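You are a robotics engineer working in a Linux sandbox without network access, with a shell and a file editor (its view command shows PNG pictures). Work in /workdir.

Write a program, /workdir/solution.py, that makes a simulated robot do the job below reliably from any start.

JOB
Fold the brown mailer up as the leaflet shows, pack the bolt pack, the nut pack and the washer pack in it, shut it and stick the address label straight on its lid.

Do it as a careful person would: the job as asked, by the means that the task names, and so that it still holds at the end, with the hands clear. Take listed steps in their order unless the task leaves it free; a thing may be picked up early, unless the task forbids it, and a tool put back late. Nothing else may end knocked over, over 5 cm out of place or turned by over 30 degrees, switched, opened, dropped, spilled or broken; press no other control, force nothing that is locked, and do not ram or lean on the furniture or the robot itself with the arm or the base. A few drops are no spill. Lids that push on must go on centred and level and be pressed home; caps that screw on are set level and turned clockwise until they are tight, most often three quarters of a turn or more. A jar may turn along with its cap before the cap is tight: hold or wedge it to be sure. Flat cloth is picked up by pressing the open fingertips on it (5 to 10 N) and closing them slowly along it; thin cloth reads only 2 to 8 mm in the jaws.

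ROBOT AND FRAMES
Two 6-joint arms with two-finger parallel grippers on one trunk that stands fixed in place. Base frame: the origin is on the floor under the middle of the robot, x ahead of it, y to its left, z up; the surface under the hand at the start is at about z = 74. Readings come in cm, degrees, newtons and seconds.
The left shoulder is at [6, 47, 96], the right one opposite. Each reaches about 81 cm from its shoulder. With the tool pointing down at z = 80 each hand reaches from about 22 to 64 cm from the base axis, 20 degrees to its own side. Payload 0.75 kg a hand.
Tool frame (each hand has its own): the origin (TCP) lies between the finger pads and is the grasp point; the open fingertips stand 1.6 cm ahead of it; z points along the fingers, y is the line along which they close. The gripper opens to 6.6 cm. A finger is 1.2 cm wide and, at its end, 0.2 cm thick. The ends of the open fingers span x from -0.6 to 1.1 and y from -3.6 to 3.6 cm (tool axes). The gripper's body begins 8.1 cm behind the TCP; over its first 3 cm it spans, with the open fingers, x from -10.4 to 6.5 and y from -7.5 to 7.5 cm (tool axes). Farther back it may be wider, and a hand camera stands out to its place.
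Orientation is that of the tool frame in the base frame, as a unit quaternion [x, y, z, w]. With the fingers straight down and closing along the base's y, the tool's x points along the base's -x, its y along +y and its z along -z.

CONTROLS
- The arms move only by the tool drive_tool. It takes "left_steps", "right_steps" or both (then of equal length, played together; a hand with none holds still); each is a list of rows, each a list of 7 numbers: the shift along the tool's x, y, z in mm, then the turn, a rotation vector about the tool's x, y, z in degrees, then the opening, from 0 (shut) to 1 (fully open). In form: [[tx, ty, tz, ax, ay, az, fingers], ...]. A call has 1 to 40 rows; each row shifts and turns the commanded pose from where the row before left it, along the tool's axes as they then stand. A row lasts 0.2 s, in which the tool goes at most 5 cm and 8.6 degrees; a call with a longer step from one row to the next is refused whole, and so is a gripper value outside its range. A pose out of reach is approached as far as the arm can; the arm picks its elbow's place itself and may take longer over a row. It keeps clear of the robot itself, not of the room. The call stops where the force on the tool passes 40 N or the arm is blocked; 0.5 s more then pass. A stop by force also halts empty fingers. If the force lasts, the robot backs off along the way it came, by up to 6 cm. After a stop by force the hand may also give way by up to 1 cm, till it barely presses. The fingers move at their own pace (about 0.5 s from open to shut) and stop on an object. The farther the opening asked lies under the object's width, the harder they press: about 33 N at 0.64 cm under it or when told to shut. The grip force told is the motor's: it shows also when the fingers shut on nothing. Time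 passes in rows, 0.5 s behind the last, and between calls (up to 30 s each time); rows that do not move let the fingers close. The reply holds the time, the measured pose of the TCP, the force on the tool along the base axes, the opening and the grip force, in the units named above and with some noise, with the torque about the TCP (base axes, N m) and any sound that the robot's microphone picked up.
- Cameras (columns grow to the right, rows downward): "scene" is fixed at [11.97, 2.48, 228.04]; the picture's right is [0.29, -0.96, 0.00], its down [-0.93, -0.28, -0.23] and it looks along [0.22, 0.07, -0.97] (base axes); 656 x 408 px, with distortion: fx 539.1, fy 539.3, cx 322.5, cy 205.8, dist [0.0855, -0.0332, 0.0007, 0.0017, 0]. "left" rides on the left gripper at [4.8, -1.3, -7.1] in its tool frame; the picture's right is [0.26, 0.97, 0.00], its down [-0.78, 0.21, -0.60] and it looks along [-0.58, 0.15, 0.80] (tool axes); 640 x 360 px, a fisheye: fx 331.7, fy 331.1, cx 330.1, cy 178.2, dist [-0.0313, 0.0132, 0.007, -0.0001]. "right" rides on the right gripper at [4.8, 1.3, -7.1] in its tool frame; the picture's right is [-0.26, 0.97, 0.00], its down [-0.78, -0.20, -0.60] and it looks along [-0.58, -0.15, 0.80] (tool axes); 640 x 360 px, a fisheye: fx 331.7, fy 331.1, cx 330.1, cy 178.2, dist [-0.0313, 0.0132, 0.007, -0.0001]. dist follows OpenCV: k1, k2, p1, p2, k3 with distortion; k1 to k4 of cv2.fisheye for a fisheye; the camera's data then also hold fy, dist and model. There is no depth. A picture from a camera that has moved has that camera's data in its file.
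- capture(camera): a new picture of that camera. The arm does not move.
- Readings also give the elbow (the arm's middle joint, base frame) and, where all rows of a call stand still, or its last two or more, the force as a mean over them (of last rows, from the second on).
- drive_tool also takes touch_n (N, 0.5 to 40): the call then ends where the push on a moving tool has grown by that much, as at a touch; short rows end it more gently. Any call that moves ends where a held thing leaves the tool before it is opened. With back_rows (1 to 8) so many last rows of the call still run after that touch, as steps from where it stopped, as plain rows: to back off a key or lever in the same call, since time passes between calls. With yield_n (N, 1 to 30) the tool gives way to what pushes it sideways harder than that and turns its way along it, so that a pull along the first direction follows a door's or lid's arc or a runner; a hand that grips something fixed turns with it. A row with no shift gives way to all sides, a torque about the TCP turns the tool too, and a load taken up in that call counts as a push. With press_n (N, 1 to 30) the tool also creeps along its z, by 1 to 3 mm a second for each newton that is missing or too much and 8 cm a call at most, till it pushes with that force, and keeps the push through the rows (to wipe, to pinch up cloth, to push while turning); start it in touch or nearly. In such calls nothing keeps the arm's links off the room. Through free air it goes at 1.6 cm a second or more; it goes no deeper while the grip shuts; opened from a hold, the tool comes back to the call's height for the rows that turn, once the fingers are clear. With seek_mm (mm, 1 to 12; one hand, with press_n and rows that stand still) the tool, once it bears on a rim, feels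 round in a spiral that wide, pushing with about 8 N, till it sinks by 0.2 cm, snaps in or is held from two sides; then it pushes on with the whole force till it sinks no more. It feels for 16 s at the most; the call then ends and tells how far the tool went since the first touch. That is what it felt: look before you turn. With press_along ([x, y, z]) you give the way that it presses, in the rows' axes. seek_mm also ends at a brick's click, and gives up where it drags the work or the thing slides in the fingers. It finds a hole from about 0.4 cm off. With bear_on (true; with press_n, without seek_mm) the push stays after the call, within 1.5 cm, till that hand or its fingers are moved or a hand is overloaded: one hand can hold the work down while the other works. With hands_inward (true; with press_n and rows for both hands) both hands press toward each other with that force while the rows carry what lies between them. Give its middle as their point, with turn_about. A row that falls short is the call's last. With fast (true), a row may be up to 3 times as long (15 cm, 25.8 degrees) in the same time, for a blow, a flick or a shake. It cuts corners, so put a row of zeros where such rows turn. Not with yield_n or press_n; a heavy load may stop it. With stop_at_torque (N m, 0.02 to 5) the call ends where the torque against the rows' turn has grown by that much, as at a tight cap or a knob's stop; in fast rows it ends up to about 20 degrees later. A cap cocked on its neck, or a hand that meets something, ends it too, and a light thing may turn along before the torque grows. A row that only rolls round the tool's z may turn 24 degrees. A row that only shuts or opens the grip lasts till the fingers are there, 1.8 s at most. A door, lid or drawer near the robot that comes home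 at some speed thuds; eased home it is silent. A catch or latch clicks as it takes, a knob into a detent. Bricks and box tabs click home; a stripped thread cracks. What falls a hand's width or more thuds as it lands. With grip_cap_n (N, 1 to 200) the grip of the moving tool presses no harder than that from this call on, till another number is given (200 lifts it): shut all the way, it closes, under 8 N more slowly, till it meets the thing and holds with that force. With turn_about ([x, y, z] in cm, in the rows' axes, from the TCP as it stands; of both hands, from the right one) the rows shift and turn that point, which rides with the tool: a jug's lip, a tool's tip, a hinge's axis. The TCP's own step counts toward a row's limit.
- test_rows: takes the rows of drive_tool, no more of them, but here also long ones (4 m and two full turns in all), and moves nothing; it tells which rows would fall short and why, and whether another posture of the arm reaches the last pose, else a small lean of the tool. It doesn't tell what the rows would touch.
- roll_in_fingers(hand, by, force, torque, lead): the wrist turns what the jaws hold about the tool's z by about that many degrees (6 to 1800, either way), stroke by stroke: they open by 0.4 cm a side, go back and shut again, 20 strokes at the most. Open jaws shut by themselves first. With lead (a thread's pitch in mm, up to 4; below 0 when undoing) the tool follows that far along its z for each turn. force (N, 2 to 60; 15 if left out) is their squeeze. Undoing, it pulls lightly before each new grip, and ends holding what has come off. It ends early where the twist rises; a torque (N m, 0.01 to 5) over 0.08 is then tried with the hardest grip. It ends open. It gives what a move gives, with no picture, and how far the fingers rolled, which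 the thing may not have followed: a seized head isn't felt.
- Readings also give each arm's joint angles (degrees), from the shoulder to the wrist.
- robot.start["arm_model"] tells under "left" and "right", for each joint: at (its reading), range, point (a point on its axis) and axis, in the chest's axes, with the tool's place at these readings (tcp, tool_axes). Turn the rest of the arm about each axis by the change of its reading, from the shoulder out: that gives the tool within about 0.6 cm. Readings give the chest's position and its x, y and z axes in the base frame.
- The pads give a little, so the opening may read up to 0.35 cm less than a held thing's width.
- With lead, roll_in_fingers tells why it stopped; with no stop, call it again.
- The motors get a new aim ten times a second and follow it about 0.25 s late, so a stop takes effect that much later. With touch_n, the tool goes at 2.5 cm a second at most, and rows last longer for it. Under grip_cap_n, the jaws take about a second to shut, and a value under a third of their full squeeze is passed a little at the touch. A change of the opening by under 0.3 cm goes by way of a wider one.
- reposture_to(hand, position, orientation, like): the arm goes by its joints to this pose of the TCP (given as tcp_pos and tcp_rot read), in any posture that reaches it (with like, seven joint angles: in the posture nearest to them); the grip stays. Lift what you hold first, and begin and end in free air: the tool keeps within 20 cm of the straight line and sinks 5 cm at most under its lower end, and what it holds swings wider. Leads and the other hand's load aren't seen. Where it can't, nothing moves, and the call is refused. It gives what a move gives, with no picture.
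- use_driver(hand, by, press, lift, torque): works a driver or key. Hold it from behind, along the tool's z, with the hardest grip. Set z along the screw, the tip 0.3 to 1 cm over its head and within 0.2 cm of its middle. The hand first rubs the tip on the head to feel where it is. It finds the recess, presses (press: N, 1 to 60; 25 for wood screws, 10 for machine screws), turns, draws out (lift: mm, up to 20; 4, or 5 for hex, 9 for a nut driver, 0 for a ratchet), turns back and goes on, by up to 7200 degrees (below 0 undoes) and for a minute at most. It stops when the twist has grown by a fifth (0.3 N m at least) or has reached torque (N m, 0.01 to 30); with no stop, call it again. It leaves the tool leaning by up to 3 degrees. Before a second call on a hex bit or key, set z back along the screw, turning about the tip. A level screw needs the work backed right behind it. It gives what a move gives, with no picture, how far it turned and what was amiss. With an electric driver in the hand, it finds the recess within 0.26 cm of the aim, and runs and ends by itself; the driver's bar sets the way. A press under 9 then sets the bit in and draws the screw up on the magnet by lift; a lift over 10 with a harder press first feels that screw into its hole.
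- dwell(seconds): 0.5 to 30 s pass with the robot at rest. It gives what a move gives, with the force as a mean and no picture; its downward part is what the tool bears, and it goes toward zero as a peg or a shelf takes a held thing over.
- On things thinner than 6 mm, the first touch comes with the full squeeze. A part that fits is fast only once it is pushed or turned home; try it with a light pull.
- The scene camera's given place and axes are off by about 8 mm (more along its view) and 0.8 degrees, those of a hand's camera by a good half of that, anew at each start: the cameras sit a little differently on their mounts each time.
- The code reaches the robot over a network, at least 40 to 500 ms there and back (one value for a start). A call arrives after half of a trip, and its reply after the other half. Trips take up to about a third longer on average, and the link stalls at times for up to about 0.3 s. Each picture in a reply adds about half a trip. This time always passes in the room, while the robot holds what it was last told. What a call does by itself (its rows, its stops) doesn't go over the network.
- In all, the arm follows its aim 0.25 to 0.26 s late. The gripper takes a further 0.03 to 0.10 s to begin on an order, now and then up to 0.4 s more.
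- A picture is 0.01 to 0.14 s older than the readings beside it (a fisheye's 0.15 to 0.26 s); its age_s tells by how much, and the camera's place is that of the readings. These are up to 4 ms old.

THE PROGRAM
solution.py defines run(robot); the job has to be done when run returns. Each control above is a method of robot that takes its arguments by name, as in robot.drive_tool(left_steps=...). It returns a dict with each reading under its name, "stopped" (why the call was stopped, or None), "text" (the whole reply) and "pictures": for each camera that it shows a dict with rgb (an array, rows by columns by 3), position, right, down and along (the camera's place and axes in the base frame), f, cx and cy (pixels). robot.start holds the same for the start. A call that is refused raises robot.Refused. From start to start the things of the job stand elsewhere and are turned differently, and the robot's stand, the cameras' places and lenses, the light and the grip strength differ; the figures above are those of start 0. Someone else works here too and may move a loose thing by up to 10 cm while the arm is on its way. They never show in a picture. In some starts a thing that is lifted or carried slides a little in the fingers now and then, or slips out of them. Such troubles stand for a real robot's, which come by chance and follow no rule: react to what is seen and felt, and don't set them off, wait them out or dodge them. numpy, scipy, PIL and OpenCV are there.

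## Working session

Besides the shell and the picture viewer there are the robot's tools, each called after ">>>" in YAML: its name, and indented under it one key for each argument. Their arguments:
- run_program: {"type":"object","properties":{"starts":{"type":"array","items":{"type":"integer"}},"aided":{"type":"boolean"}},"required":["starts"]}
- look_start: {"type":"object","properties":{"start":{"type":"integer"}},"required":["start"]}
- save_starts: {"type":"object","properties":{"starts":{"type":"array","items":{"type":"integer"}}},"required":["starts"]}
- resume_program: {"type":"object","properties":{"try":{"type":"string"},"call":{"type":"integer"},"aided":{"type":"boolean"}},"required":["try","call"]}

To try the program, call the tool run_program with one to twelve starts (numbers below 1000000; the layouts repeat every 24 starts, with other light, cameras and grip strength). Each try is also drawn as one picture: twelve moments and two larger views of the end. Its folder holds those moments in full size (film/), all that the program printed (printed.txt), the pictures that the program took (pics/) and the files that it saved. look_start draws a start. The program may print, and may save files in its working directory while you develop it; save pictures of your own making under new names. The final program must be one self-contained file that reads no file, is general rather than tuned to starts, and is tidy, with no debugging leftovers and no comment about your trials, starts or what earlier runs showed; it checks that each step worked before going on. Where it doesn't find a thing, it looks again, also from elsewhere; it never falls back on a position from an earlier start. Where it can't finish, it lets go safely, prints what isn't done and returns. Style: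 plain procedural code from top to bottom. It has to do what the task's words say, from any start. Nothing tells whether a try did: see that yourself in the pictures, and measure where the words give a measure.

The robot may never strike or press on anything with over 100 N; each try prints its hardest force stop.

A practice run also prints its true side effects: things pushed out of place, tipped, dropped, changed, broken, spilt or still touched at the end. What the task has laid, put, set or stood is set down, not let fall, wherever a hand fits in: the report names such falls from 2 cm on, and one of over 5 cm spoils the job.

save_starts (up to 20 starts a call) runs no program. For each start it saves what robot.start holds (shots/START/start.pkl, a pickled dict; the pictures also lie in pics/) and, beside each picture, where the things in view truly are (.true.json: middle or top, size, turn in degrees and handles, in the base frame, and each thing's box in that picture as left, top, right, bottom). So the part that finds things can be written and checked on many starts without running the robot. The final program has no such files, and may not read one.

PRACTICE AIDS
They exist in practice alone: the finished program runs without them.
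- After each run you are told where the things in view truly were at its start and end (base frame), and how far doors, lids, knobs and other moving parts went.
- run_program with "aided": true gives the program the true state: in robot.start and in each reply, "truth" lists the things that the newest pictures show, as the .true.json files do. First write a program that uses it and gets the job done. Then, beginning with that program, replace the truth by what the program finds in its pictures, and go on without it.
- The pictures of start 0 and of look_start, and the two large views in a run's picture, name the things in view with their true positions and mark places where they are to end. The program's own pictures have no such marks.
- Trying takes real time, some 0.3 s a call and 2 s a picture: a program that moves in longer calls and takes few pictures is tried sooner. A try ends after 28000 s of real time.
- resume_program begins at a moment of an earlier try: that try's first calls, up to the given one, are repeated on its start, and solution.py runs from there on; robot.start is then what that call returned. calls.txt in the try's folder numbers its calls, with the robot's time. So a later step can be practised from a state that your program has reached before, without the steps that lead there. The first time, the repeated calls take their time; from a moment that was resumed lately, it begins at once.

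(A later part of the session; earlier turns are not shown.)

```bash
cd /workdir; cat src/60_fold.py; cat dev/common.py dev/devlib.py
```

```text
# ---------------------------------------------------------------- folding the tray

SET_TIME = 4.0                  # a crease must be held this long to take its set


def wait(seconds):
    world['reply'] = world['robot'].dwell(seconds=seconds)


def press_down(hand, R, X, Y, force, gap=0.0, height=CARD):
    """Set the fingertips on the card and leave them pressing."""
    tip = lowest_tip(R, gap)
    poses = [backed(at(R, tip, (X, Y, height), gap), 8), at(R, tip, (X, Y, height + 0.8), gap), at(R, tip, (X, Y, CARD), gap, -force * EZ)]
    approach(hand, poses)
    move(hand, poses[1:2], 8)
    settle(hand, 0.2)
    move(hand, poses[2:], 2.5)


def here(hand, gap=None, push=NO_PUSH):
    return *chain(hand, arms[hand]['aim'])[2:], gap, push


def let_go(hand, by=8.0):
    """Take the load off the fingertips and draw them back."""
    move(hand, [raised(here(hand), 0.5), backed(raised(here(hand), 0.5), by)], 10)


def across_wall(hand, plane, slope):
    """Tool axes for jaws astride a plane through the X axis, `plane` degrees up from the front. Within that plane
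    the fingers rise by `slope` toward the hand's own side."""
    return spin((90 - plane) * EX) @ pointing(hand, 0, slope, 180)


def shifted(pose, by, turn=NO_PUSH, about=NO_PUSH):
    """The pose turned about a point and shifted, all in the mailer's frame."""
    axes, origin = mailer_pose()
    turn, about = spin(axes @ turn), origin + axes @ about
    return about + turn @ (pose[0] - about) + axes @ by, turn @ pose[1], *pose[2:]


def pinch_front_up(hand, lean):
    """With one fingertip on the floor and the other on the front wall's edge, lever the wall off the table."""
    s = SIGN[hand]
    reach = 0.65 + 5 * cosd(world['angles']['front']) + 0.15 * sind(world['angles']['front'])

    def pose(lean, z, gap, span, force=0.0):
        return at(across_wall(hand, 90 + lean, 72), np.array([0.72, -s * span / 2, TIP]), (4 * s, -4.5, z), gap, -force * EZ)

    wide = reach + 0.55
    approach(hand, [pose(-3, 6, wide, wide), pose(-3, CARD, wide, wide), pose(lean, CARD, wide, wide)])
    move(hand, [pose(-3, 1.1, wide, wide)], 6)
    settle(hand)
    move(hand, [pose(-3, 0.25, wide, wide, 15)], 2)
    move(hand, [pose(-3, 0.25, reach - 0.9, reach - 0.2, 15)], 2.5, grip_cap_n=11)
    span = finger_gap(hand)
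    note('closed', hand)
    move(hand, [pose(angle, 0.25, span - 1.0, span, 15) for angle in np.linspace(-3, lean, 4)[1:]] + [pose(lean, 0.25, span - 1.0, span, 15)] * 15, 12, 41)
    note('pinched', hand)
    move(hand, [pose(lean, 0.25, 6.4, span, 8), pose(lean, 1.2, 6.4, 6.4), pose(lean, 7, 6.4, 6.4)], 8, 15, grip_cap_n=200)


GRIPS = {'front': (42, 2.5, 2.6), 'back': (35, 6.5, 2.6)}       # the fingers' slope, X and distance from the crease


def wall_grip(hand, wall, angle, gap=0.0, force=0.0):
    """The pose in which a hand holds the front or the back wall at this angle."""
    slope, X, up = GRIPS[wall]
    toward = -1 if wall == 'front' else 1
    where = on_panel(wall, (X * SIGN[hand], toward * (5.15 + up + arms[hand].get('short', 0.0)), CARD / 2), **{wall: angle})
    return at(across_wall(hand, angle if wall == 'front' else 180 - angle, slope), fingertip(), where, gap, -force * EZ)


def turn_wall(hand, wall, angle, force=6.0):
    """Turn the gripped wall about its crease."""
    first = world['angles'][wall]
    move(hand, [wall_grip(hand, wall, a, force=force) for a in np.linspace(first, angle, 2 + int(abs(angle - first) / 10))], 8)
    world['angles'][wall] = angle


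def seat_wall(hand, wall):
    """Press the crease on the table and learn from that how far from it the fingers hold the wall."""
    turn_wall(hand, wall, 85)
    note('seat', hand)
    arms[hand]['short'] += np.clip(lag(hand)[2], -0.5, 2.0)


def overfold(hand, wall, most):
    """Turn the gripped wall well past upright, let the crease take its set and bring the wall back."""
    seat_wall(hand, wall)
    turn_wall(hand, wall, most)
    wait(SET_TIME)
    note('set', hand)
    turn_wall(hand, wall, 82)
    note('back', hand)


def grip_front_wall(hand):
    """Get the jaws astride the front wall and shut them."""
    s, first, (slope, X, up) = SIGN[hand], world['angles']['front'], GRIPS['front']
    plane = max(52, first)
    depth = min(5 - up, (5 * sind(first) - 0.65) / sind(plane))
    arms[hand]['short'] = 5 - up - depth

    def astride(angle, gap, clear):
        R, edge = across_wall(hand, plane, slope), on_panel('front', (X * s, -10.15, 0), front=angle)
        return at(R, fingertip(s * gap / 2), edge + depth * np.array([0, cosd(plane), -sind(plane)]) - clear * EY, gap)

    touching = 0.3 + depth * np.tan(np.radians(plane - first))
    before = astride(first, touching + 2.6, 1.3)
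    closing = [astride(first, touching + 2.6 * k, 0.2 + 1.1 * k) for k in np.linspace(1, 0, 7)]
    closing += [astride(first + k * (plane - first), (1 - k) * touching, 0.0) for k in np.linspace(0, 1, 6)[1:]]
    approach(hand, [raised(backed(before, 4), 4), before] + [wall_grip(hand, 'front', angle) for angle in np.linspace(plane, 132, 8)])
    move(hand, [backed(before, 2)], 8)
    settle(hand)
    move(hand, closing + closing[-1:] * 3, 4)
    world['angles']['front'] = plane
    note('gripped', hand)


def let_wall_go(hand, by=9.0):
    clear = backed(here(hand, 2.5), by)
    move(hand, [here(hand, 2.5)] * 3 + [clear, raised(clear, 2)], 9)


def carry(hand, wall, place):
    """Slide the mailer by the gripped wall to this place."""
    first, poses = world['place'], []
    for k in np.linspace(0, 1, 6):
        world['place'] = first + k * (place - first)
        poses.append(wall_grip(hand, wall, world['angles'][wall]))
    move(hand, poses, 6, 20)


def grip_back_wall(hand):
    """The other hand tips the blank up by its front wall, so that this one can get astride the back wall."""
    holder, lift = OTHER[hand], 4.0 * EZ - 1.0 * EY + 2.0 * SIGN[hand] * EX
    arms[hand]['short'] = 0.0
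    middle = on_panel('back', (0, 5.15 + GRIPS['back'][2], CARD / 2))
    grip = shifted(wall_grip(hand, 'back', 0, FULL_GAP), NO_PUSH, 28 * EX, middle)
    grip = shifted(grip, lift, 12 * EX, -5.15 * EY)
    poses = [shifted(grip, 9 * SIGN[hand] * EX), grip]
    approach(hand, poses + [wall_grip(hand, 'back', angle) for angle in np.linspace(60, 132, 8)])
    move(holder, [shifted(wall_grip(holder, 'front', 35), lift)], 6)
    note('tipped', holder)
    move(hand, [grip], 7)
    move(hand, [here(hand, 0.0)] * 4)
    note('astride', hand, holder)
    let_wall_go(holder, 4.5)
    note('gripped', hand, holder)
    move(hand, [raised(wall_grip(hand, 'back', 50), 2), wall_grip(hand, 'back', 60)], 6)
    world['angles'].update(back=60, front=60)
    go_home(holder)


def fold_ear(hand, wall, most):
    """Push one ear round, past square, with the shut fingers."""
    name, s, toward = '%s %s ear' % (hand, wall), SIGN[hand], -1 if wall == 'front' else 1

    def pose(angle, clear=0.0, force=0.0):
        share = np.clip(angle / 145, 0, 1)
        R = pointing(hand, 20 - 30 * share, 60, 180) if wall == 'front' else pointing(hand, 10, 47, -100)
        where = on_panel(name, (s * 11.7, toward * 7.3, -0.35 - clear), **{name: angle})
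        normal = folded({**world['angles'], name: angle})[name][0][:, 2]
        return at(R, fingertip(), where, 0.0, force * normal)

    first = world['angles'][name]
    poses = [raised(shifted(pose(first, 1.2), (s * EX + toward * EY) * 2), 4), pose(first, 1.2)] + [pose(angle, force=2) for angle in np.r_[first:most:15, most]]
    approach(hand, poses)
    move(hand, poses[1:2], 8)
    settle(hand, 0.2)
    move(hand, poses[2:], 5)
    wait(SET_TIME)
    note(name, hand)
    move(hand, [pose(angle) for angle in np.arange(most, 69, -15)] + [pose(70, 0.5), backed(pose(70, 0.5), 4), raised(backed(pose(70, 0.5), 7), 3)], 9)


def raise_side(hand, hanging):
    """The other hand lifts the mailer by its front wall; this one reaches under a side and pushes it upright."""
    holder, s, name = OTHER[hand], SIGN[hand], hand + ' outer'
    R = pointing(hand, 45, 34, 180)

    def pose(angle, clear=0.0, force=0.0):
        return at(R, fingertip(), on_panel(name, (s * 13.0, -2.8, -0.4 - clear), **{name: angle}), 0.0,
                  force * np.array([-s * sind(angle), 0, cosd(angle)]))

    under = at(R, fingertip(), (s * 14.0, -3.0, 1.4), 0.0)
    outside = shifted(under, -4.5 * EY)
    arc = [pose(angle, force=2) for angle in (35, 50, 65, 80, 94)]
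    approach(hand, [raised(outside, 5), outside, under] + arc)
    move(hand, [outside], 8)
    turn_wall(holder, 'front', hanging, 0.0)
    move(holder, [raised(wall_grip(holder, 'front', hanging), 4.5)], 6)
    note('lifted', holder)
    move(hand, [under], 6)
    play({hand: plan(hand, arc[:1], 3), holder: plan(holder, [wall_grip(holder, 'front', hanging)], 5)})
    turn_wall(holder, 'front', 92, 10)
    note('lowered', holder, hand)
    move(hand, arc[1:], 5)
    wait(SET_TIME)
    note('raised', hand)
    move(hand, [pose(70), pose(50), pose(45, 0.5), backed(pose(45, 0.5), 8)], 8)


def roll_side(hand):
    """Hold a side wall up with one finger, roll its inner half over the ears with the other and pinch the two together."""
    s = SIGN[hand]

    def pose(X, z, elevation, gap):
        R = spin(np.interp(elevation, [30, 80], [0, 16]) * EX) @ pointing(hand, 0, elevation, -90)
        return at(R, fingertip(-s * gap / 2), (s * X, -0.5, z), gap)

    first = pose(*np.abs(on_panel(hand + ' outer', (13.6 * s, 0, -1.3))[::2]), 32, 0.0)
    steps = [pose(11.4, 4.1, 32, 1.5), pose(9.6, 3.9, 33, 5.2), pose(8.9, 3.8, 45, 5.2), pose(8.85, 3.6, 65, 4.9),
             pose(8.85, 3.1, 75, 4.3), pose(8.85, 2.6, 85, 3.4), pose(8.8, 1.8, 90, 2.0), pose(8.75, 1.5, 90, 0.9)]
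    beside = shifted(first, -8.5 * EY + 0.5 * EZ)
    approach(hand, [raised(beside, 4), beside, first] + steps)
    move(hand, [beside, first], 7)
    for step in steps:
        move(hand, [step], 4, 20)
        note('roll', hand)
    move(hand, [(*steps[-1][:2], 0.0, NO_PUSH)] * 5)
    note('pinched', hand, OTHER[hand])
    check('pinched_' + hand)
    move(hand, [pose(9.6, 1.5, 90, 2.6)] * 2 + [pose(9.6, 9, 90, 2.6)], 6)
    note('free', hand)
DOWN = frame(-EZ, EY)
def mp(x, y, z):
    R, p = mailer_pose(); return R @ np.array([x, y, z], float) + p
def views(h, centre):
    s = 1 if h == 'left' else -1
    out = []
    for roll, tilt, side, dist in ((-20, 10, 0, 27), (40, 5, 22, 26), (95, 25, -10, 30), (115, 30, 5, 26), (30, 15, -28, 27)):
        arm_dir = unit(np.r_[centre[:2] - [6, 47 * s], 0])
        across = np.cross(EZ, arm_dir)
        R = spin(arm_dir * side * s) @ spin(-across * tilt) @ frame(-EZ, spin(s * (roll - 50) * EZ) @ across * 1.0)
        al = R @ [-.58, .15 * s, .8]
        eye = centre - al * dist; p = eye - R @ [4.8, -1.3 * s, -7.1]
        q = solve(h, p, R, [50, 30, 80, 0, 60, 0])
        if q is not None and p[2] > 82: out.append(q)
    return out
def calib(robot):
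    set_up_arms(robot)
    world.update(place=true_place(), angles=dict.fromkeys(CREASES, 0.0), obstacles={'trunk': (np.array([-10., 0, 60]), 0, np.array([26.5, 60, 23.5]))})
    world['true0'] = true_place()
    for h in HANDS: go_home(h)
    pics = []
    for h in HANDS:
        for q in views(h, mp(0, 4, 0)):
            if swing_to(h, q, FULL_GAP): pics.append(look(h))
            else: say('no way', h, q)
        go_home(h)
    t = time.time()
    place, shares = calibrate(pics, world['place'] + [1, -1, 1])
    say(place, world['place'], world['table'], np.array(shares), time.time() - t, [(arms[h]['offsets'], arms[h]['mount']) for h in HANDS])
    world['place'] = place; world['true0'] = true_place()
def camto(h, eye, target, up):
    s = 1 if h == 'right' else -1
    Rc = Rotation.from_matrix(np.column_stack([[-.26*s,.97,0],[-.78,-.2*s,-.6],[-.58,-.15*s,.8]])).as_matrix()
    R = frame(np.array(target, float) - eye, np.array(up, float)) @ Rc.T
    return (np.array(eye) - R @ [4.8, 1.3 * s, -7.1], R, None, np.zeros(3))
def sync():
    """shift the calibrated place by how far the truth moved; take the true angles"""
    t = true_place()
    if 'frame' not in world: world['frame'] = world['place'] - world['true0']
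    world['place'] = t + world['frame']
    world['angles'].update(true_angles())
def report(h, poses, tag='', angles=None):
    """least room of the body along the poses"""
    qs = fit_postures(h, poses)
    if not qs: say(tag, h, 'UNREACHABLE'); return
    route = plan(h, poses[1:], start=(qs[0], poses[0][2] / FULL_GAP, NO_PUSH))
    r = min((*room(h, q, o * FULL_GAP, False, angles), k) for k, (q, o, _) in enumerate(route))
    Q = np.array([q for q, _, _ in route])
    say(tag, h, 'room %.1f %s at %d/%d' % (*r, len(route)), Q.min(0).round(), Q.max(0).round())
def observe():
    world['obstacles']['feeder'] = (np.array([54.9, -29.7, 77.75]), -93, np.array([6, 6.5, 3.75]))
    sync(); note('observed')
def shift_to(hand, x):
    move(hand, [here(hand, None, -5 * EZ)])
    p, R, _, _ = here(hand); d = np.array([x - world['place'][0], 0, 0])
    move(hand, [(p + d, R, None, -5 * EZ)], 4)
    if DRY: world['place'] = world['place'] + d
DRY = False
def expect(**k): pass
_approach = approach
def approach(hand, poses):
    try: _approach(hand, poses)
    except GiveUp:
        for k, p in enumerate(poses):
            say('  pose', k, [(q.round().astype(int), room(hand, q, p[2] or 0)) for q in postures(hand, *p[:2])])
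            if k > 3: break
        say('  fit', fit_postures(hand, poses)); raise
# ================================================================ development only
import pickle, sys, time, os, traceback
np.set_printoptions(precision=2, suppress=True, linewidth=200)
OUT = open('out.txt', 'w', buffering=1) if 'runs' in os.getcwd() else sys.stdout
def say(*a): print(*a, file=OUT)
class Proxy:
    def __init__(s, robot, n=0):
        s.robot = robot; s.start = robot.start; s.Refused = robot.Refused; s.n = n
        s.log = [dict(name='start', k={}, r=robot.start, n=n)]; s.truth = robot.start.get('truth')
    def __getattr__(s, name):
        def f(**k):
            r = getattr(s.robot, name)(**k); s.n += 1
            s.log.append(dict(name=name, k=k, r=r, n=s.n, aim={h: arms[h].get('aim') for h in arms}, cal={h: (arms[h]['offsets'], arms[h]['mount']) for h in arms},
                              world={a: b for a, b in world.items() if a not in ('robot', 'reply')}))
            if r.get('truth'): s.truth = r['truth']
            extra = [l for l in r['text'].split('\n') if 'out of reach' in l or not l.startswith(('clock', 'left', 'right', 'chest', 'taken', 'stops so far'))]
            if extra: say('   >>', s.n, extra)
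            if r.get('stopped') and not world.get('tolerate'): world['reply'] = r; note('STOP', *HANDS); raise GiveUp('force stop')
            return r
        return f
def check(name):
    pickle.dump((world['robot'].n, arms, {k: v for k, v in world.items() if k != 'robot'}), open(name + '.ck', 'wb'))
    say('CHECK', name, 'call', world['robot'].n, 't', world['reply']['clock'])
def thing(n):
    for t in world['robot'].truth or []:
        if t['name'] == n: return t
LONG = {'front': 'front wall', 'back': 'back wall', 'lid': 'lid', 'flap': 'tuck flap'}
for _s in HANDS: LONG.update({_s + ' ' + a: _s + ' ' + b for a, b in (('front ear', 'front ear'), ('back ear', 'back ear'), ('wing', 'lid wing'), ('outer', 'outer wall'), ('top', 'wall top'), ('inner', 'inner wall'))})
def true_angles(truth=None):
    T = {t['name']: t for t in truth or world['robot'].truth or []}
    return {k: T['brown mailer ' + v]['now'] for k, v in LONG.items() if 'now' in T.get('brown mailer ' + v, {})}
def angles():
    A = true_angles()
    return ' '.join(''.join(w[0] for w in LONG[k].split()) + '=%.0f' % A[k] for k in LONG if k in A)
def true_place(truth=None):
    T = {t['name']: t for t in truth or world['robot'].truth or []}
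    t = T['brown mailer']; x = np.array([t['centre'][0], t['centre'][1], t['yaw']], float)
    if t['tilt'] > 1: return x
    rows = [(np.array(T[n]['pivot'][:2]), np.array(v)) for n, v in (('brown mailer front wall', (0, -5.15)), ('brown mailer back wall', (0, 5.15)),
            ('brown mailer left outer wall', (-8.58, 0)), ('brown mailer right outer wall', (8.58, 0))) if n in T and 'pivot' in T[n]]
    return robust_fit(lambda y: np.concatenate([spin(y[2] * EZ)[:2, :2] @ v + y[:2] - p for p, v in rows] + [(y - x) * [1, 1, .1]]), x, [1, 1, 1], [.2, .2])
def note(tag, *hands):
    t = thing('brown mailer')
    s = ' '.join('%s lag%s F%s g%.2f' % (h[0], lag(h), world['reply'][h + '_ft_force'], finger_gap(h)) for h in hands)
    say(world['robot'].n, 't%.0f' % world['reply']['clock'], tag, s, '|', (t['centre'], t['yaw'], t['tilt']) if t else '', angles())
def run(robot):
    if RESUME:
        n, a, w = pickle.load(open('/workdir/runs/' + RESUME + '.ck', 'rb'))
        px = Proxy(robot, n); arms.update(a); world.update(w); world['robot'] = px
    else:
        px = Proxy(robot)
    try: main(px)
    except Exception: say(traceback.format_exc()); print(traceback.format_exc()[-300:])
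    finally: pickle.dump(px.log, open('log.pkl', 'wb'))
RESUME = None
```

```bash
cd /workdir; cat src/20_cam.py src/30_blank.py; cat dev/e13.py dev/e14.py dev/e15.py dev/e16.py; cat dev/o.sh dev/dry.py dev/off.py dev/opt.py dev/mont.py
```

```text
# ---------------------------------------------------------------- cameras

def look(camera):
    """A new picture, with the arm's readings if the camera rides on a hand."""
    picture = dict(world['robot'].capture(camera=camera)['pictures'][camera], camera=camera)
    if camera in HANDS:
        picture['q'] = read_joints(camera)
    return picture


def camera_pose(picture, offsets=None, mount=None):
    """The camera's true place and axes."""
    p = np.array(picture['position'], float)
    R = Rotation.from_matrix(np.column_stack([picture['right'], picture['down'], picture['along']])).as_matrix()
    camera = picture['camera']
    if mount is None:
        mount = arms[camera]['mount'] if camera in HANDS else world.get('scene mount', np.zeros(6))
    p, R = p + R @ mount[:3], R @ spin(mount[3:])
    if camera in HANDS:
        offsets = arms[camera]['offsets'] if offsets is None else offsets
        read_p, read_R = chain(camera, picture['q'])[2:]
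        true_p, true_R = chain(camera, picture['q'] + offsets)[2:]
        turn = true_R @ read_R.T
        p, R = true_p + turn @ (p - read_p), turn @ R
    return p, R


def to_pixels(picture, local):
    """Pixels of points given in the camera's axes."""
    d = picture['dist']
    x, y, z = local[..., 0], local[..., 1], local[..., 2]
    if picture['model'] == 'fisheye':
        r = np.hypot(x, y) + 1e-9
        t = np.minimum(np.arctan2(r, z), 1.5)
        k = t * (1 + t ** 2 * (d[0] + t ** 2 * (d[1] + t ** 2 * (d[2] + t ** 2 * d[3])))) / r
        u, v = x * k, y * k
    else:
        x, y = x / np.maximum(z, 1.0), y / np.maximum(z, 1.0)
        r2 = np.minimum(x * x + y * y, 1.2)
        k = 1 + r2 * (d[0] + r2 * (d[1] + r2 * d[4]))
        u = x * k + 2 * d[2] * x * y + d[3] * (r2 + 2 * x * x)
        v = y * k + d[2] * (r2 + 2 * y * y) + 2 * d[3] * x * y
    return np.stack([u * picture['f'] + picture['cx'], v * picture['fy'] + picture['cy']], axis=-1)


def project(picture, points):
    p, R = camera_pose(picture)
    return to_pixels(picture, (np.asarray(points, float) - p) @ R)


def to_rays(picture, pixels):
    """Unit rays through pixels, in the camera's axes."""
    K = np.array([[picture['f'], 0, picture['cx']], [0, picture['fy'], picture['cy']], [0, 0, 1]])
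    undistort = cv2.fisheye.undistortPoints if picture['model'] == 'fisheye' else cv2.undistortPoints
    flat = undistort(np.asarray(pixels, float).reshape(-1, 1, 2), K, np.array(picture['dist'], float)).reshape(-1, 2)
    rays = np.c_[flat, np.ones(len(flat))]
    return rays / np.linalg.norm(rays, axis=1, keepdims=True)


def on_plane(pose, rays, height):
    """Where a camera's rays meet the level plane at this height."""
    along = rays @ pose[1].T
    return pose[0] + along * ((height - pose[0][2]) / np.minimum(along[:, 2], -0.05))[:, None]


# ---------------------------------------------------------------- the flat blank

CARD = 0.3
HALF_OUTLINE = [
    (0, -9.13), (0.5, -9.26), (0.87, -9.63), (1.02, -10.15), (8.25, -10.15), (8.25, -9.97), (10.5, -9.8), (12.92, -8.4),
    (12.92, -5.9), (12.55, -5.45), (12.55, -5.32), (13.58, -5.32), (13.58, -4.92), (19.05, -4.62), (19.05, -1.0),
    (19.32, -0.85), (19.32, 0.85), (19.05, 1.0), (19.05, 4.62), (13.58, 4.92), (13.58, 5.32), (12.55, 5.32),
    (12.55, 5.45), (12.92, 5.9), (12.92, 8.4), (10.5, 9.8), (8.25, 9.97), (8.25, 10.15), (7.6, 10.25), (8.2, 10.45),
    (8.9, 10.87), (9.7, 11.6), (10.6, 12.9), (11.25, 14.0), (11.6, 14.85), (11.6, 18.13), (7.5, 19.47), (7.5, 20.15),
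    (7.07, 20.15), (7.07, 22.7), (6.85, 23.4), (6.4, 24.0), (5.8, 24.37), (5.1, 24.5), (0, 24.5)]
OUTLINE = np.array(HALF_OUTLINE + [(-x, y) for x, y in HALF_OUTLINE[-2:0:-1]])


def outline_distances():
    """Signed distance from the blank's outline and its two slots, on a grid of 20 cells a cm."""
    inside = np.zeros((1400, 1400), np.uint8)
    slot = np.array([(7.72, -1.05), (8.1, -1.05), (8.1, 1.05), (7.72, 1.05)])
    for shape, value in ((OUTLINE, 1), (slot, 0), (-slot, 0)):
        cv2.fillPoly(inside, [np.round((shape + [35, 28]) * 320).astype(np.int32)], value, cv2.LINE_8, 4)
    return np.where(inside > 0, 1.0 - distance_transform_edt(inside), distance_transform_edt(1 - inside)) / 20


OUTLINE_DISTANCES = outline_distances()
FINGER_OUTLINE = np.array([(-0.82, 3.43, 0.2), (-0.28, 3.3, 1.7), (0.72, 3.33, 1.7), (0.99, 4.0, 0.2)])


def card_and_mat(picture):
    """Masks of the brown card and of the green mat, and the picture smoothed."""
    smooth = cv2.GaussianBlur(picture['rgb'].astype(np.float32), (0, 0), 0.8)
    r, g, b = np.moveaxis(smooth, 2, 0)
    total = r + g + b + 1
    card = ((r - g) / total > 0.035) & ((g - b) / total > 0.025) & (total > 150)
    mat = ((g - r) / total > 0.04) & (g > b) & (total > 100)
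    return card, mat, smooth


def blank_only(picture, card, place):
    """Those patches of the card mask that lie mostly on a blank near this place."""
    count, patches = cv2.connectedComponents(cv2.erode(card.astype(np.uint8), np.ones((3, 3), np.uint8)))
    y, x = np.nonzero(patches[::4, ::4])
    if not len(x):
        return card
    misses = outline_misses(camera_pose(picture), to_rays(picture, 4 * np.c_[x, y]), place, world['table'])
    which = patches[4 * y, 4 * x]
    size = np.bincount(which, minlength=count)
    keep = (np.bincount(which, misses < 1.0, minlength=count) > 0.6 * size) & (size > 0.15 * size.max())
    return cv2.dilate(keep[patches].astype(np.uint8), np.ones((3, 3), np.uint8)) > 0


def card_edge_rays(picture, place, most=500):
    """Rays through the pixels where the blank borders on the mat."""
    card, mat, smooth = card_and_mat(picture)
    card = blank_only(picture, card, place)
    redness = smooth[..., 0] - smooth[..., 1]
    gx, gy = cv2.Sobel(redness, cv2.CV_32F, 1, 0) / 8, cv2.Sobel(redness, cv2.CV_32F, 0, 1) / 8
    slope = np.hypot(gx, gy)
    y, x = np.nonzero(slope > 3)
    peak = slope[y, x]
    nx, ny = gx[y, x] / peak, gy[y, x] / peak
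    before, after = (map_coordinates(slope, [y + s * ny, x + s * nx], order=1) for s in (-1, 1))
    good = (peak >= before) & (peak > after)
    for s, mask in ((3, card), (-3, mat)):
        good &= map_coordinates(mask.astype(np.uint8), [y + s * ny, x + s * nx], order=0) > 0
    shift = 0.5 * (before - after) / np.minimum(before - 2 * peak + after, -1e-6)
    pixels = np.c_[x + shift * nx, y + shift * ny][good]
    if not len(pixels):
        return np.zeros((0, 3))
    return to_rays(picture, pixels[::1 + len(pixels) // most])


def outline_misses(pose, rays, place, table):
    """How far from the outline of a blank at place (x, y, yaw) each ray passes."""
    turn = spin(place[2] * EZ)
    misses = []
    for height in (table, table + CARD):
        local = (on_plane(pose, rays, height) - [place[0], place[1], 0]) @ turn
        misses.append(map_coordinates(OUTLINE_DISTANCES, [(local[:, 1] + 28) * 20, (local[:, 0] + 35) * 20],
                                      order=1, mode='nearest'))
    return np.minimum(*misses)


def from_above(picture, image, corner, size, cell, height):
    """An image of the picture's size as seen from above: rows run along the base's y, columns along its x."""
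    x, y = np.meshgrid(corner[0] + cell * np.arange(size[0]), corner[1] + cell * np.arange(size[1]))
    pixels = project(picture, np.stack([x, y, np.full(x.shape, height)], axis=-1)).astype(np.float32)
    return cv2.remap(image, pixels[..., 0], pixels[..., 1], cv2.INTER_LINEAR)


def search_blank(picture, yaws, near=None):
    """The place (x, y, yaw) at which the blank's shape best covers the card in the picture, and the area that fits."""
    card, mat, _ = card_and_mat(picture)
    corner, size, cell, half = np.array([-12.0, -62.0]), (210, 240), 0.5, 58
    if near is not None:
        card, corner, size = blank_only(picture, card, near), near[:2] - cell * (half + 14), (2 * half + 29, 2 * half + 29)
    votes = from_above(picture, card.astype(np.float32) - 1.5 * mat, corner, size, cell, world['table'] + CARD)
    best = (0.0, None)
    for yaw in yaws:
        shape = np.zeros((2 * half + 1, 2 * half + 1), np.uint8)
        cv2.fillPoly(shape, [np.round((OUTLINE @ spin(yaw * EZ)[:2, :2].T / cell + half) * 16).astype(np.int32)], 1, cv2.LINE_8, 4)
        rim = cv2.dilate(shape, np.ones((7, 7), np.uint8)) - shape
        score = cv2.matchTemplate(votes.astype(np.float32), shape.astype(np.float32) - 0.6 * rim.astype(np.float32), cv2.TM_CCORR)
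        _, top, _, where = cv2.minMaxLoc(score)
        if top * cell ** 2 > best[0]:
            best = (top * cell ** 2, np.r_[corner + cell * (np.array(where) + half), yaw])
    return best[1], best[0]


def camera_over_blank(picture, rays, near):
    """The camera's pose in the mailer's frame that explains the edges, and the share of them that fit."""
    place = search_blank(picture, near[2] + np.arange(-12, 13, 4), near)[0] if len(rays) > 60 else None
    if place is None:
        return None, 0.0
    p, R = camera_pose(picture)
    target = on_plane((p, R), rays, world['table']).mean(axis=0)

    def pose(x):
        return target + spin(x[3:]) @ (p - target) + x[:3], spin(x[3:]) @ R

    def misses(x):
        return outline_misses(pose(x), rays, place, world['table'])

    x = robust_fit(misses, np.zeros(6), [1, 1, 1, 4, 4, 4], [1, 1, 0.6, 0.6, 0.4, 0.3, 0.2, 0.1, 0.1, 0.07], weight=0.1)
    back = spin(-place[2] * EZ)
    return (back @ (pose(x)[0] - [place[0], place[1], 0]), back @ pose(x)[1]), np.mean(np.abs(misses(x)) < 0.15)


def finger_pixels(picture, points, mount):
    """Pixels of points, given in the tool's frame, in a picture of that hand's camera."""
    p, R = chain(picture['camera'], picture['q'])[2:]
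    eye, axes = camera_pose(picture, np.zeros(6), mount)
    return to_pixels(picture, (np.asarray(points) @ R.T + p - eye) @ axes)


def find_fingertips(pictures):
    """The middles of one hand's open fingertips in the tool's frame, and the pixels at which its camera shows them."""
    light = np.mean([cv2.GaussianBlur(np.minimum(picture['rgb'].mean(axis=2), 150).astype(np.float32), (0, 0), 1.0)
                     for picture in pictures], axis=0)
    slopes = cv2.Sobel(light, cv2.CV_32F, 1, 0), cv2.Sobel(light, cv2.CV_32F, 0, 1)
    tips, pixels = [], []
    for side in (-1, 1):
        corners = finger_pixels(pictures[0], FINGER_OUTLINE * [1, side, 1], np.zeros(6))
        line = np.concatenate([np.linspace(a, b, 14)[2:-2] for a, b in zip(corners, corners[1:])])
        along = np.repeat(np.diff(corners, axis=0), 10, axis=0)
        out = np.c_[along[:, 1], -along[:, 0]] / np.linalg.norm(along, axis=1, keepdims=True)
        out *= np.sign(out[15] @ (line[15] - corners.mean(axis=0)))
        best = np.zeros(2)
        for reach, step in ((45, 1.0), (1.5, 0.2)):
            grid = np.arange(-reach, reach + 0.01, step)
            shifts = best + np.stack(np.meshgrid(grid, grid), axis=-1).reshape(-1, 2)
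            spots = line + shifts[:, None]
            score = sum(map_coordinates(slopes[k], [spots[..., 1], spots[..., 0]], order=1) * out[:, k] for k in (0, 1))
            best = shifts[np.argmax(score.sum(axis=1))]
        tips.append([TIP_X, side * FULL_GAP / 2, TIP])
        pixels.append(finger_pixels(pictures[0], tips[-1], np.zeros(6)) + best)
    return np.array(tips), np.array(pixels)


def calibrate(pictures, place):
    """Fit the joints' offsets, the hand cameras' mounts and the blank's place to pictures of the flat blank.

    Returns the place and, for each picture, the share of its edges that fit."""
    rays = [card_edge_rays(picture, place, 300) for picture in pictures]
    seen = [camera_over_blank(picture, r, place) for picture, r in zip(pictures, rays)]
    used = [k for k, (_, share) in enumerate(seen) if share > 0.7]
    if not used:
        return place, np.zeros(len(pictures))
    spread = np.r_[np.tile([2, 0.8, 0.8, 4, 2, 4, 0.4, 0.4, 0.4, 0.4, 0.4, 0.4], 2), 50, 50, 50, 0.03]

    def pose(x, k):
        first = 12 * HANDS.index(pictures[k]['camera'])
        return camera_pose(pictures[k], x[first:first + 6], x[first + 6:first + 12])

    def pose_misses(x, k):
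        (p, R), (seen_p, seen_R), turn = pose(x, k), seen[k][0], spin((place[2] + x[26]) * EZ)
        return np.r_[p - turn @ seen_p - [place[0] + x[24], place[1] + x[25], x[27]], 0.3 * spin_of(R @ (turn @ seen_R).T)]

    def edge_misses(x, k):
        return outline_misses(pose(x, k), rays[k], place + x[24:27], world['table'] + x[27])

    def tip_misses(x):
        return np.concatenate([(finger_pixels(first, tips, x[12 * k + 6:12 * k + 12]) - pixels).ravel() / 30
                               for k, (first, tips, pixels) in enumerate(fingertips)])

    own = [[picture for picture in pictures if picture['camera'] == hand] for hand in HANDS]
    fingertips = [(some[0], *find_fingertips(some)) for some in own]
    x = robust_fit(lambda x: np.concatenate([pose_misses(x, k) for k in used] + [tip_misses(x)] * 2), np.zeros(28), spread,
                   [2, 0.6, 0.3, 0.15])
    x = robust_fit(lambda x: np.concatenate([edge_misses(x, k) for k in used] + [tip_misses(x)] * 100), x, spread,
                   [0.15, 0.1, 0.07], centre=np.zeros(28), weight=0.03)
    shares = np.array([np.mean(np.abs(edge_misses(x, k)) < 0.15) if k in used else 0.0 for k in range(len(pictures))])
    for k, hand in enumerate(HANDS):
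        arm = arms[hand]
        arm['aim'] = arm['aim'] + x[12 * k:12 * k + 6] - arm['offsets']
        arm.update(offsets=x[12 * k:12 * k + 6], mount=x[12 * k + 6:12 * k + 12])
    world['table'] += x[27]
    return place + x[24:27], shares


def main(robot):
    observe(); expect(front=29)
    grip_front_wall('right'); overfold('right', 'front', 132); observe()
    carry('right', 'front', np.array([43, 5, -90.])); observe(); check('front')
    grip_back_wall('left'); observe(); overfold('left', 'back', 132); observe(); check('back')
    if world['angles']['back'] < 60: return
    fold_ear('right', 'back', 145); expect(**{'right back ear': 85}); observe(); check('ear1')
    let_wall_go('left'); observe(); grip_front_wall('left'); seat_wall('left', 'front'); turn_wall('left', 'front', 90, 10); observe(); check('held')
    fold_ear('right', 'front', 145); expect(**{'right front ear': 85}); observe(); check('ears')
    raise_side('right', 58); expect(**{'right outer': 50}); observe(); check('side')
    roll_side('right'); look('right')
def main(robot):
    grip_back_wall('left'); observe(); overfold('left', 'back', 132); observe(); check('back')
    if world['angles']['back'] < 60: return
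    fold_ear('right', 'back', 145); expect(**{'right back ear': 85}); observe(); check('ear1')
    let_wall_go('left'); observe(); grip_front_wall('left'); seat_wall('left', 'front'); turn_wall('left', 'front', 90, 10); observe(); check('held')
    fold_ear('right', 'front', 145); expect(**{'right front ear': 85}); observe(); check('ears')
    raise_side('right', 58); expect(**{'right outer': 50}); observe(); check('side')
    roll_side('right'); look('right')
def main(robot):
    observe(); carry('left', 'back', np.array([43.5, 5, -90.])); turn_wall('left', 'back', 88, 10); observe()
    fold_ear('right', 'back', 145); expect(**{'right back ear': 85}); observe(); check('ear1')
    let_wall_go('left'); observe(); grip_front_wall('left'); seat_wall('left', 'front'); turn_wall('left', 'front', 90, 10); observe(); check('held')
    fold_ear('right', 'front', 145); expect(**{'right front ear': 85}); observe(); check('ears')
    raise_side('right', 58); expect(**{'right outer': 50}); observe(); check('side')
    roll_side('right'); look('right')
def main(robot):
    roll_side('right'); observe(); look('right'); look('left')
#!/bin/bash
# o.sh run [first last]
sed 's/ [a-z]*=-\?0\b//g' /workdir/runs/$1*/out.txt | sed -n "${2:-1},${3:-\$}p" | cut -c1-${W:-220}
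# kinematic dry run: dry.py eN.py x0 [angles]
import sys
exec(open('/workdir/dev/opt.py').read()); exec(open('/workdir/dev/'+sys.argv[1]).read()); DRY=True
world['place'][0]=float(sys.argv[2])
if len(sys.argv)>3: world['angles'].update(eval(sys.argv[3]))
import inspect
def play(routes,**o):
    for h,route in routes.items():
        worst={}
        for q,op,_ in route:
            c,r=arm_balls(h,q,op*FULL_GAP); oc,orr=arm_balls(OTHER[h],arms[OTHER[h]]['aim'],arms[OTHER[h]]['opening']*FULL_GAP)
            d=panel_distances(c); d['table']=c[:,2]-74
            for v in d.values(): v[TIP_BALLS]=99
            m,y,hf=world['obstacles']['trunk']; d['TRUNK']=np.linalg.norm(np.maximum(np.abs(c-m)-hf,0),axis=1)
            m,y,hf=world['obstacles']['feeder']; d['FEEDER']=np.linalg.norm(np.maximum(np.abs(c-m)-hf,0),axis=1)
            d['OTHER']=np.min(np.linalg.norm(c[:,None]-oc,axis=2)-orr,axis=1)
            for n,v in d.items(): worst[n]=min(worst.get(n,99),np.min(v-r))
        Q=np.array([q for q,_,_ in route]); who=[f.function for f in inspect.stack()[1:6] if f.function not in('reposture','move','<module>','main')]
        bad=' '.join('%s %.1f'%(n,v) for n,v in sorted(worst.items(),key=lambda t:t[1]) if v<(3.2 if n in('TRUNK',) else 1.5 if n in('OTHER','FEEDER') else 0.7))
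        if bad or who[-1] in sys.argv[4:] or (np.abs(Q[:,4]).min()<12 and who[0]!='swing_to'): print(h[0],who[0],who[-1],len(route),Q[-1].round().astype(int),'q4min %d'%np.abs(Q[:,4]).min(),bad)
        world['rows']=world.get('rows',0)+len(route)+3
        arms[h].update(aim=route[-1][0],opening=route[-1][1],push=route[-1][2])
def reposture(h,q):
    play({h:[(arms[h]['aim']+k*(q-arms[h]['aim']),arms[h]['opening'],NO_PUSH) for k in np.linspace(0,1,8)]})
def nothing(*a,**k): pass
settle=wait=note=check=look=observe=nothing
def finger_gap(h): return arms[h]['opening']*FULL_GAP+0.7
def joints(h): return arms[h]['aim']
def lag(h): return np.zeros(3)
def expect(**k): world['angles'].update(k)
main(None); print('time',world['rows']*.2)
# offline: load the library with a saved start
import pickle, glob, sys, numpy as np
src=''.join(open(f).read() for f in sorted(glob.glob('/workdir/src/[0-8]*.py')))+open('/workdir/dev/devlib.py').read()
exec(compile(src,'lib','exec'),globals())
class Fake:
    def __init__(s,start): s.start=start; s.Refused=Exception
    def reposture_to(s,**k): return dict(s.start,stopped=None,text='')
def load_start(n): set_up_arms(Fake(pickle.load(open(f'/workdir/shots/{n}/start.pkl','rb'))))
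def load_ck(name):
    n,a,w=pickle.load(open('/workdir/runs/'+name+'.ck','rb')); arms.update(a); world.update(w)
def show(im,name='m'): cv2.imwrite(f'/workdir/v/{name}.png',np.ascontiguousarray(im[:,:,::-1]))
def load_log(run): return pickle.load(open(f'/workdir/runs/{run}/log.pkl','rb'))
def pics_of(log,cal=False):
    out=[]; last=log[0]['r']
    for l in log:
        if l['name']=='capture':
            c=l['k']['camera']; p=dict(l['r']['pictures'][c],camera=c,n=l['n'],truth=l['r'].get('truth'),cal=l['cal'],world=l['world'],reply=last)
            if c in HANDS:
                world['reply']=last; p['q']=read_joints(c)
            out.append(p)
        elif l['name']!='test_rows': last=l['r']
    return out
exec(open('/workdir/dev/off.py').read()); exec(open('/workdir/dev/common.py').read())
load_start(20)
world.update(place=np.array([42,0,-90.]), angles=dict.fromkeys(CREASES, 0.0), obstacles={'trunk': (np.array([-10., 0, 60]), 0, np.array([26.5, 60, 23.5]))})
world['obstacles']['feeder']=(np.array([45,-30,77.75]),0,np.array([20,8,3.75]))
for h in HANDS: arms[h]['aim']=home(h)
def A(**k): return {**world['angles'], **{a.replace('_',' '):b for a,b in k.items()}}
def best_q(h,pose):
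    qs=postures(h,*pose[:2])
    return min(qs,key=lambda q:abs(q[3])+10*max(0,20-abs(q[4]))) if qs else None
def rate(h,poses,angle_sets,other=None):
    """least room over poses (each with its list of angle sets)"""
    worst=(99,''); q=None
    for k,(pose,sets) in enumerate(zip(poses,angle_sets)):
        q=best_q(h,pose) if q is None else solve(h,*pose[:2],q)
        if q is None: return (-50,'reach%d'%k),None
        for a in sets:
            r=room(h,q,pose[2],False,a,other); worst=min(worst,(round(float(r[0]),1),r[1]+'@%d'%k))
    return worst,q
def draw(items,angles,name='m'):
    """items: (hand,q,gap). three orthographic views in the mailer frame"""
    R,p=mailer_pose(); ims=[]
    for ax,ay in ((0,1),(0,2),(1,2)):
        im=np.full((420,500,3),255,np.uint8)
        def px(v): return (int(250+9*v[ax]),int((230 if ay==1 else 380)-9*v[ay]))
        if ay==2: cv2.line(im,(0,380),(500,380),(0,150,0))
        for (h,q,g),col in zip(items,((200,0,0),(0,0,200),(0,150,150),(150,0,150))):
            c,r=arm_balls(h,q,g)
            for ci,ri in zip((c-p)@R,r): cv2.circle(im,px(ci),int(9*ri),col,1)
        for n,(Rp,pp) in folded(angles).items():
            c=PANELS[n]['corners']; v=np.c_[c,np.full(len(c),.15)]@Rp.T+pp
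            cv2.polylines(im,[np.array([px(x) for x in v])],True,(120,70,0),2)
        ims.append(im)
    show(np.hstack(ims),name)
import sys, cv2, numpy as np, glob, os
def mont(files,out,cols=2,scale=1.0,flip=False):
    ims=[]
    for f in files:
        im=cv2.imread(f)
        if flip and 'scene' not in f: im=im[::-1,::-1].copy()
        im=cv2.resize(im,(int(640*scale),int(im.shape[0]*640*scale/im.shape[1])),interpolation=cv2.INTER_AREA if scale<1 else cv2.INTER_CUBIC)
        cv2.putText(im,os.path.basename(f)[:-4],(3,14),0,0.5,(0,255,255),1)
        ims.append(im)
    H=max(i.shape[0] for i in ims)
    ims=[np.pad(i,((0,H-i.shape[0]),(0,0),(0,0))) for i in ims]
    while len(ims)%cols: ims.append(ims[0]*0)
    cv2.imwrite(out,np.vstack([np.hstack(ims[i:i+cols]) for i in range(0,len(ims),cols)]))
if __name__=='__main__':
    mont(sys.argv[4:],'/workdir/v/m.png',int(sys.argv[1]),float(sys.argv[2]),sys.argv[3]=='f')
```

```bash
cd /workdir; cat runs/028_start20/out.txt; cat runs/029_start20/out.txt; ls v
```

```text
67 t135 observed  | ([42.9, 2.5, 74.4], -93.0, 2) fw=70 bw=83 l=-1 tf=-0 lfe=-0 lbe=1 llw=0 low=2 lwt=-0 liw=0
69 t139 observed  | ([43.2, 4.1, 74.3], -90.0, 1) fw=70 bw=89 l=-1 tf=-0 lfe=-0 lbe=0 llw=0 low=2 lwt=-0 liw=0
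75 t152 right back ear r lag[ 0.14 -0.13  0.23] F[-7.3, -6.7, 2.9] g0.00 | ([43.2, 4.1, 74.3], -90.0, 1) bw=89 l=-1 lbe=-0 llw=0 low=1 lwt=-0 rbe=149 rlw=1 row=-0 rwt=-0
76 t155 observed  | ([43.2, 4.2, 74.2], -90.0, 1) bw=89 l=-1 lbe=-0 llw=0 low=1 lwt=-0 liw=0 rlw=1 rwt=-0 riw=-0
CHECK ear1 call 76 t 155.0
77 t158 observed  | ([43.0, 3.9, 74.1], -89.0, 0) lbe=-0 llw=0 lwt=-0 liw=0 rfe=-0 rbe=86 rlw=1 row=0 rwt=0 riw=-0
84 t169 gripped l lag[-0.02 -0.17  0.07] F[0.5, -0.9, 1.4] g0.19 | ([43.2, 3.9, 74.1], -89.0, 0) fw=69 bw=72 lfe=-0 low=1 rfe=-0 rbe=86 rlw=1 row=0 rwt=0 riw=-0
85 t171 seat l lag[-0.29 -0.29 -0.02] F[-6.1, 3.9, 8.5] g0.19 | ([43.2, 3.9, 74.1], -89.0, 0) fw=83 bw=72 lfe=-0 low=1 rfe=-0 rbe=86 rlw=1 row=0 rwt=0 riw=-0
86 t172 observed  | ([43.2, 3.9, 74.1], -89.0, 0) fw=88 bw=72 lfe=-0 low=1 rfe=-0 rbe=86 rlw=1 row=0 rwt=0 riw=-0
CHECK held call 86 t 172.2
91 t184 right front ear r lag[-0.38  0.57  0.13] F[-5.7, -7.0, 2.6] g0.00 | ([43.3, 3.8, 74.1], -89.0, 0) fw=89 bw=72 lfe=-0 low=1 lwt=-0 rfe=154 rbe=86 row=0 rwt=0 riw=-0
92 t187 observed  | ([43.3, 3.8, 74.1], -89.0, 0) fw=89 bw=72 lfe=-0 lbe=-0 low=1 lwt=-0 rfe=89 rbe=86 rlw=1 rwt=0
CHECK ears call 92 t 186.9
96 t195 lifted l lag[ 0.08 -0.12 -0.08] F[3.9, -4.7, -7.1] g0.19 | ([43.6, 3.9, 78.5], -89.0, 1) fw=56 bw=70 lfe=-0 low=1 lwt=-0 rfe=89 rbe=86 row=0 rwt=0 riw=-0
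99 t201 lowered l lag[ 0.04  0.01 -0.06] F[-7.5, 4.3, 12.9] g0.24 r lag[-0.67  0.4  -0.09] F[-2.6, -1.7, -8.7] g0.00 | ([44.0, 4.3, 74.1], -85.0, 0) fw=90 bw=69 lfe=-0 low=1 lwt=-0 rfe=89 rbe=86 row=41 rwt=1 riw=-0
101 t208 raised r lag[-0.11  0.09  0.1 ] F[-1.4, -5.3, 2.7] g0.00 | ([44.1, 4.3, 74.1], -85.0, 0) fw=90 bw=69 lfe=-0 low=1 lwt=-0 rfe=89 rbe=89 row=88 rwt=1 riw=-0
102 t210 observed  | ([44.1, 4.3, 74.1], -86.0, 0) fw=90 bw=69 lfe=-0 lbe=-0 low=1 lwt=-0 rfe=89 row=48 rwt=1 riw=-0
CHECK side call 102 t 210.4
  pose 0 [(array([ 18,  39, 100,  77,  58, -42]), (np.float64(-0.289228335108485), 'feeder')), (array([  18,   39,  100, -103,  -58,  138]), (np.float64(-0.2892342894241078), 'feeder'))]
  pose 1 [(array([ 26,  48,  93,  84,  52, -43]), (np.float64(0.6017503335679121), 'right inner')), (array([ 26,  48,  93, -96, -52, 137]), (np.float64(0.60175083293217), 'right inner'))]
  pose 2 [(array([ 29,  46,  91,  83,  51, -39]), (np.float64(-0.3617942297250609), 'right top')), (array([ 29,  46,  91, -97, -51, 141]), (np.float64(-0.3617946877600442), 'right top'))]
  pose 3 [(array([ 32,  46,  88,  81,  48, -33]), (np.float64(-0.651305543238631), 'right inner')), (array([ 32,  46,  88, -99, -48, 147]), (np.float64(-0.6513068213691883), 'right inner'))]
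  pose 4 [(array([ 37,  43,  86,  64,  39, -17]), (np.float64(-0.9369488613940324), 'right inner')), (array([  37,   43,   86, -116,  -39,  163]), (np.float64(-0.9369437989160871), 'right inner'))]
  fit [array([ 17.92,  39.38, 100.02,  77.09,  57.56, -42.34])]
Traceback (most recent call last):
  File "solution.py", line 1053, in run
    try: main(px)
         ~~~~^^^^
  File "solution.py", line 1130, in main
    roll_side('right'); look('right')
    ~~~~~~~~~^^^^^^^^^
  File "solution.py", line 992, in roll_side
    approach(hand, [backed(first, 8), first] + steps)
    ~~~~~~~~^^^^^^^^^^^^^^^^^^^^^^^^^^^^^^^^^^^^^^^^^
  File "solution.py", line 1118, in approach
    try: _approach(hand, poses)
         ~~~~~~~~~^^^^^^^^^^^^^
  File "solution.py", line 729, in approach
    raise GiveUp('the %s hand finds no way to %s' % (hand, np.round(poses[0][0], 1)))
<run_path>.GiveUp: the right hand finds no way to [ 45.9 -16.8  82. ]

106 t218 roll r lag[ 0.2  -0.27 -0.16] F[-0.8, -1.6, -5.1] g1.49 | ([44.1, 4.2, 74.2], -86.0, 0) fw=90 bw=69 lfe=-0 low=1 rfe=89 rbe=86 rlw=1 row=70 rwt=1 riw=1
107 t219 roll r lag[ 0.6  -0.67 -0.28] F[-2.2, -4.1, -5.6] g5.16 | ([44.1, 4.2, 74.1], -86.0, 0) fw=90 bw=69 lfe=-0 low=1 rfe=91 rbe=91 rlw=1 row=91 rwt=13 riw=10
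108 t221 roll r lag[ 0.92 -0.88 -0.11] F[1.1, -2.7, -4.1] g5.16 | ([44.1, 4.2, 74.1], -86.0, 0) fw=90 bw=69 lfe=-0 low=1 rfe=92 rbe=94 rlw=1 row=91 rwt=37 riw=12
109 t223 roll r lag[ 0.85 -0.36  0.52] F[-5.7, -7.6, 3.3] g4.94 | ([44.1, 4.2, 74.1], -86.0, 0) fw=90 bw=69 lfe=-0 low=1 rfe=91 rbe=101 rlw=1 row=91 rwt=62 riw=16
110 t224 roll r lag[0.69 0.   0.86] F[-5.6, -8.8, 5.9] g4.35 | ([44.1, 4.2, 74.1], -86.0, 0) fw=90 bw=69 lfe=-0 low=1 rfe=90 rbe=103 rlw=1 row=91 rwt=64 riw=34
111 t225 roll r lag[0.54 0.11 0.91] F[-5.6, -8.3, 5.9] g3.40 | ([44.1, 4.2, 74.1], -86.0, 0) fw=90 bw=68 lfe=-0 low=1 rfe=91 rbe=96 rlw=1 row=90 rwt=51 riw=74
112 t226 roll r lag[0.52 0.32 1.65] F[-8.1, -11.9, 12.6] g2.38 | ([44.1, 4.2, 74.1], -86.0, 0) fw=90 bw=68 lfe=-0 low=1 rfe=93 rbe=94 rlw=1 row=91 rwt=43 riw=98
113 t227 roll r lag[0.47 0.68 1.97] F[3.6, 7.1, 8.1] g2.21 | ([44.1, 4.2, 74.1], -86.0, 0) fw=90 bw=68 lfe=-0 low=1 rfe=90 rbe=92 rlw=1 row=90 rwt=38 riw=105
114 t229 pinched r lag[0.51 0.58 1.94] F[-0.2, 1.6, 7.2] g2.11 l lag[ 0.23 -0.04 -0.07] F[-4.3, 2.1, 12.1] g0.22 | ([44.1, 4.2, 74.1], -86.0, 0) fw=90 bw=68 lfe=-0 low=1 rfe=89 rbe=89 rlw=1 row=89 rwt=35 riw=110
CHECK pinched_right call 114 t 228.6
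115 t232 free r lag[-0.13 -0.12 -0.16] F[-0.6, 0.4, -5.0] g2.59 | ([44.1, 4.1, 74.1], -87.0, 0) fw=90 bw=69 lfe=-0 low=1 rfe=89 rbe=86 rlw=1 row=52 rwt=32 riw=60
115 t232 observed  | ([44.1, 4.1, 74.1], -87.0, 0) fw=90 bw=69 lfe=-0 low=1 rfe=89 rbe=86 rlw=1 row=52 rwt=32 riw=60
lf4.png
lf6.png
lf9.png
m.png
m2.png
sc0.png
sc1.png
sc2.png
sc3.png
```

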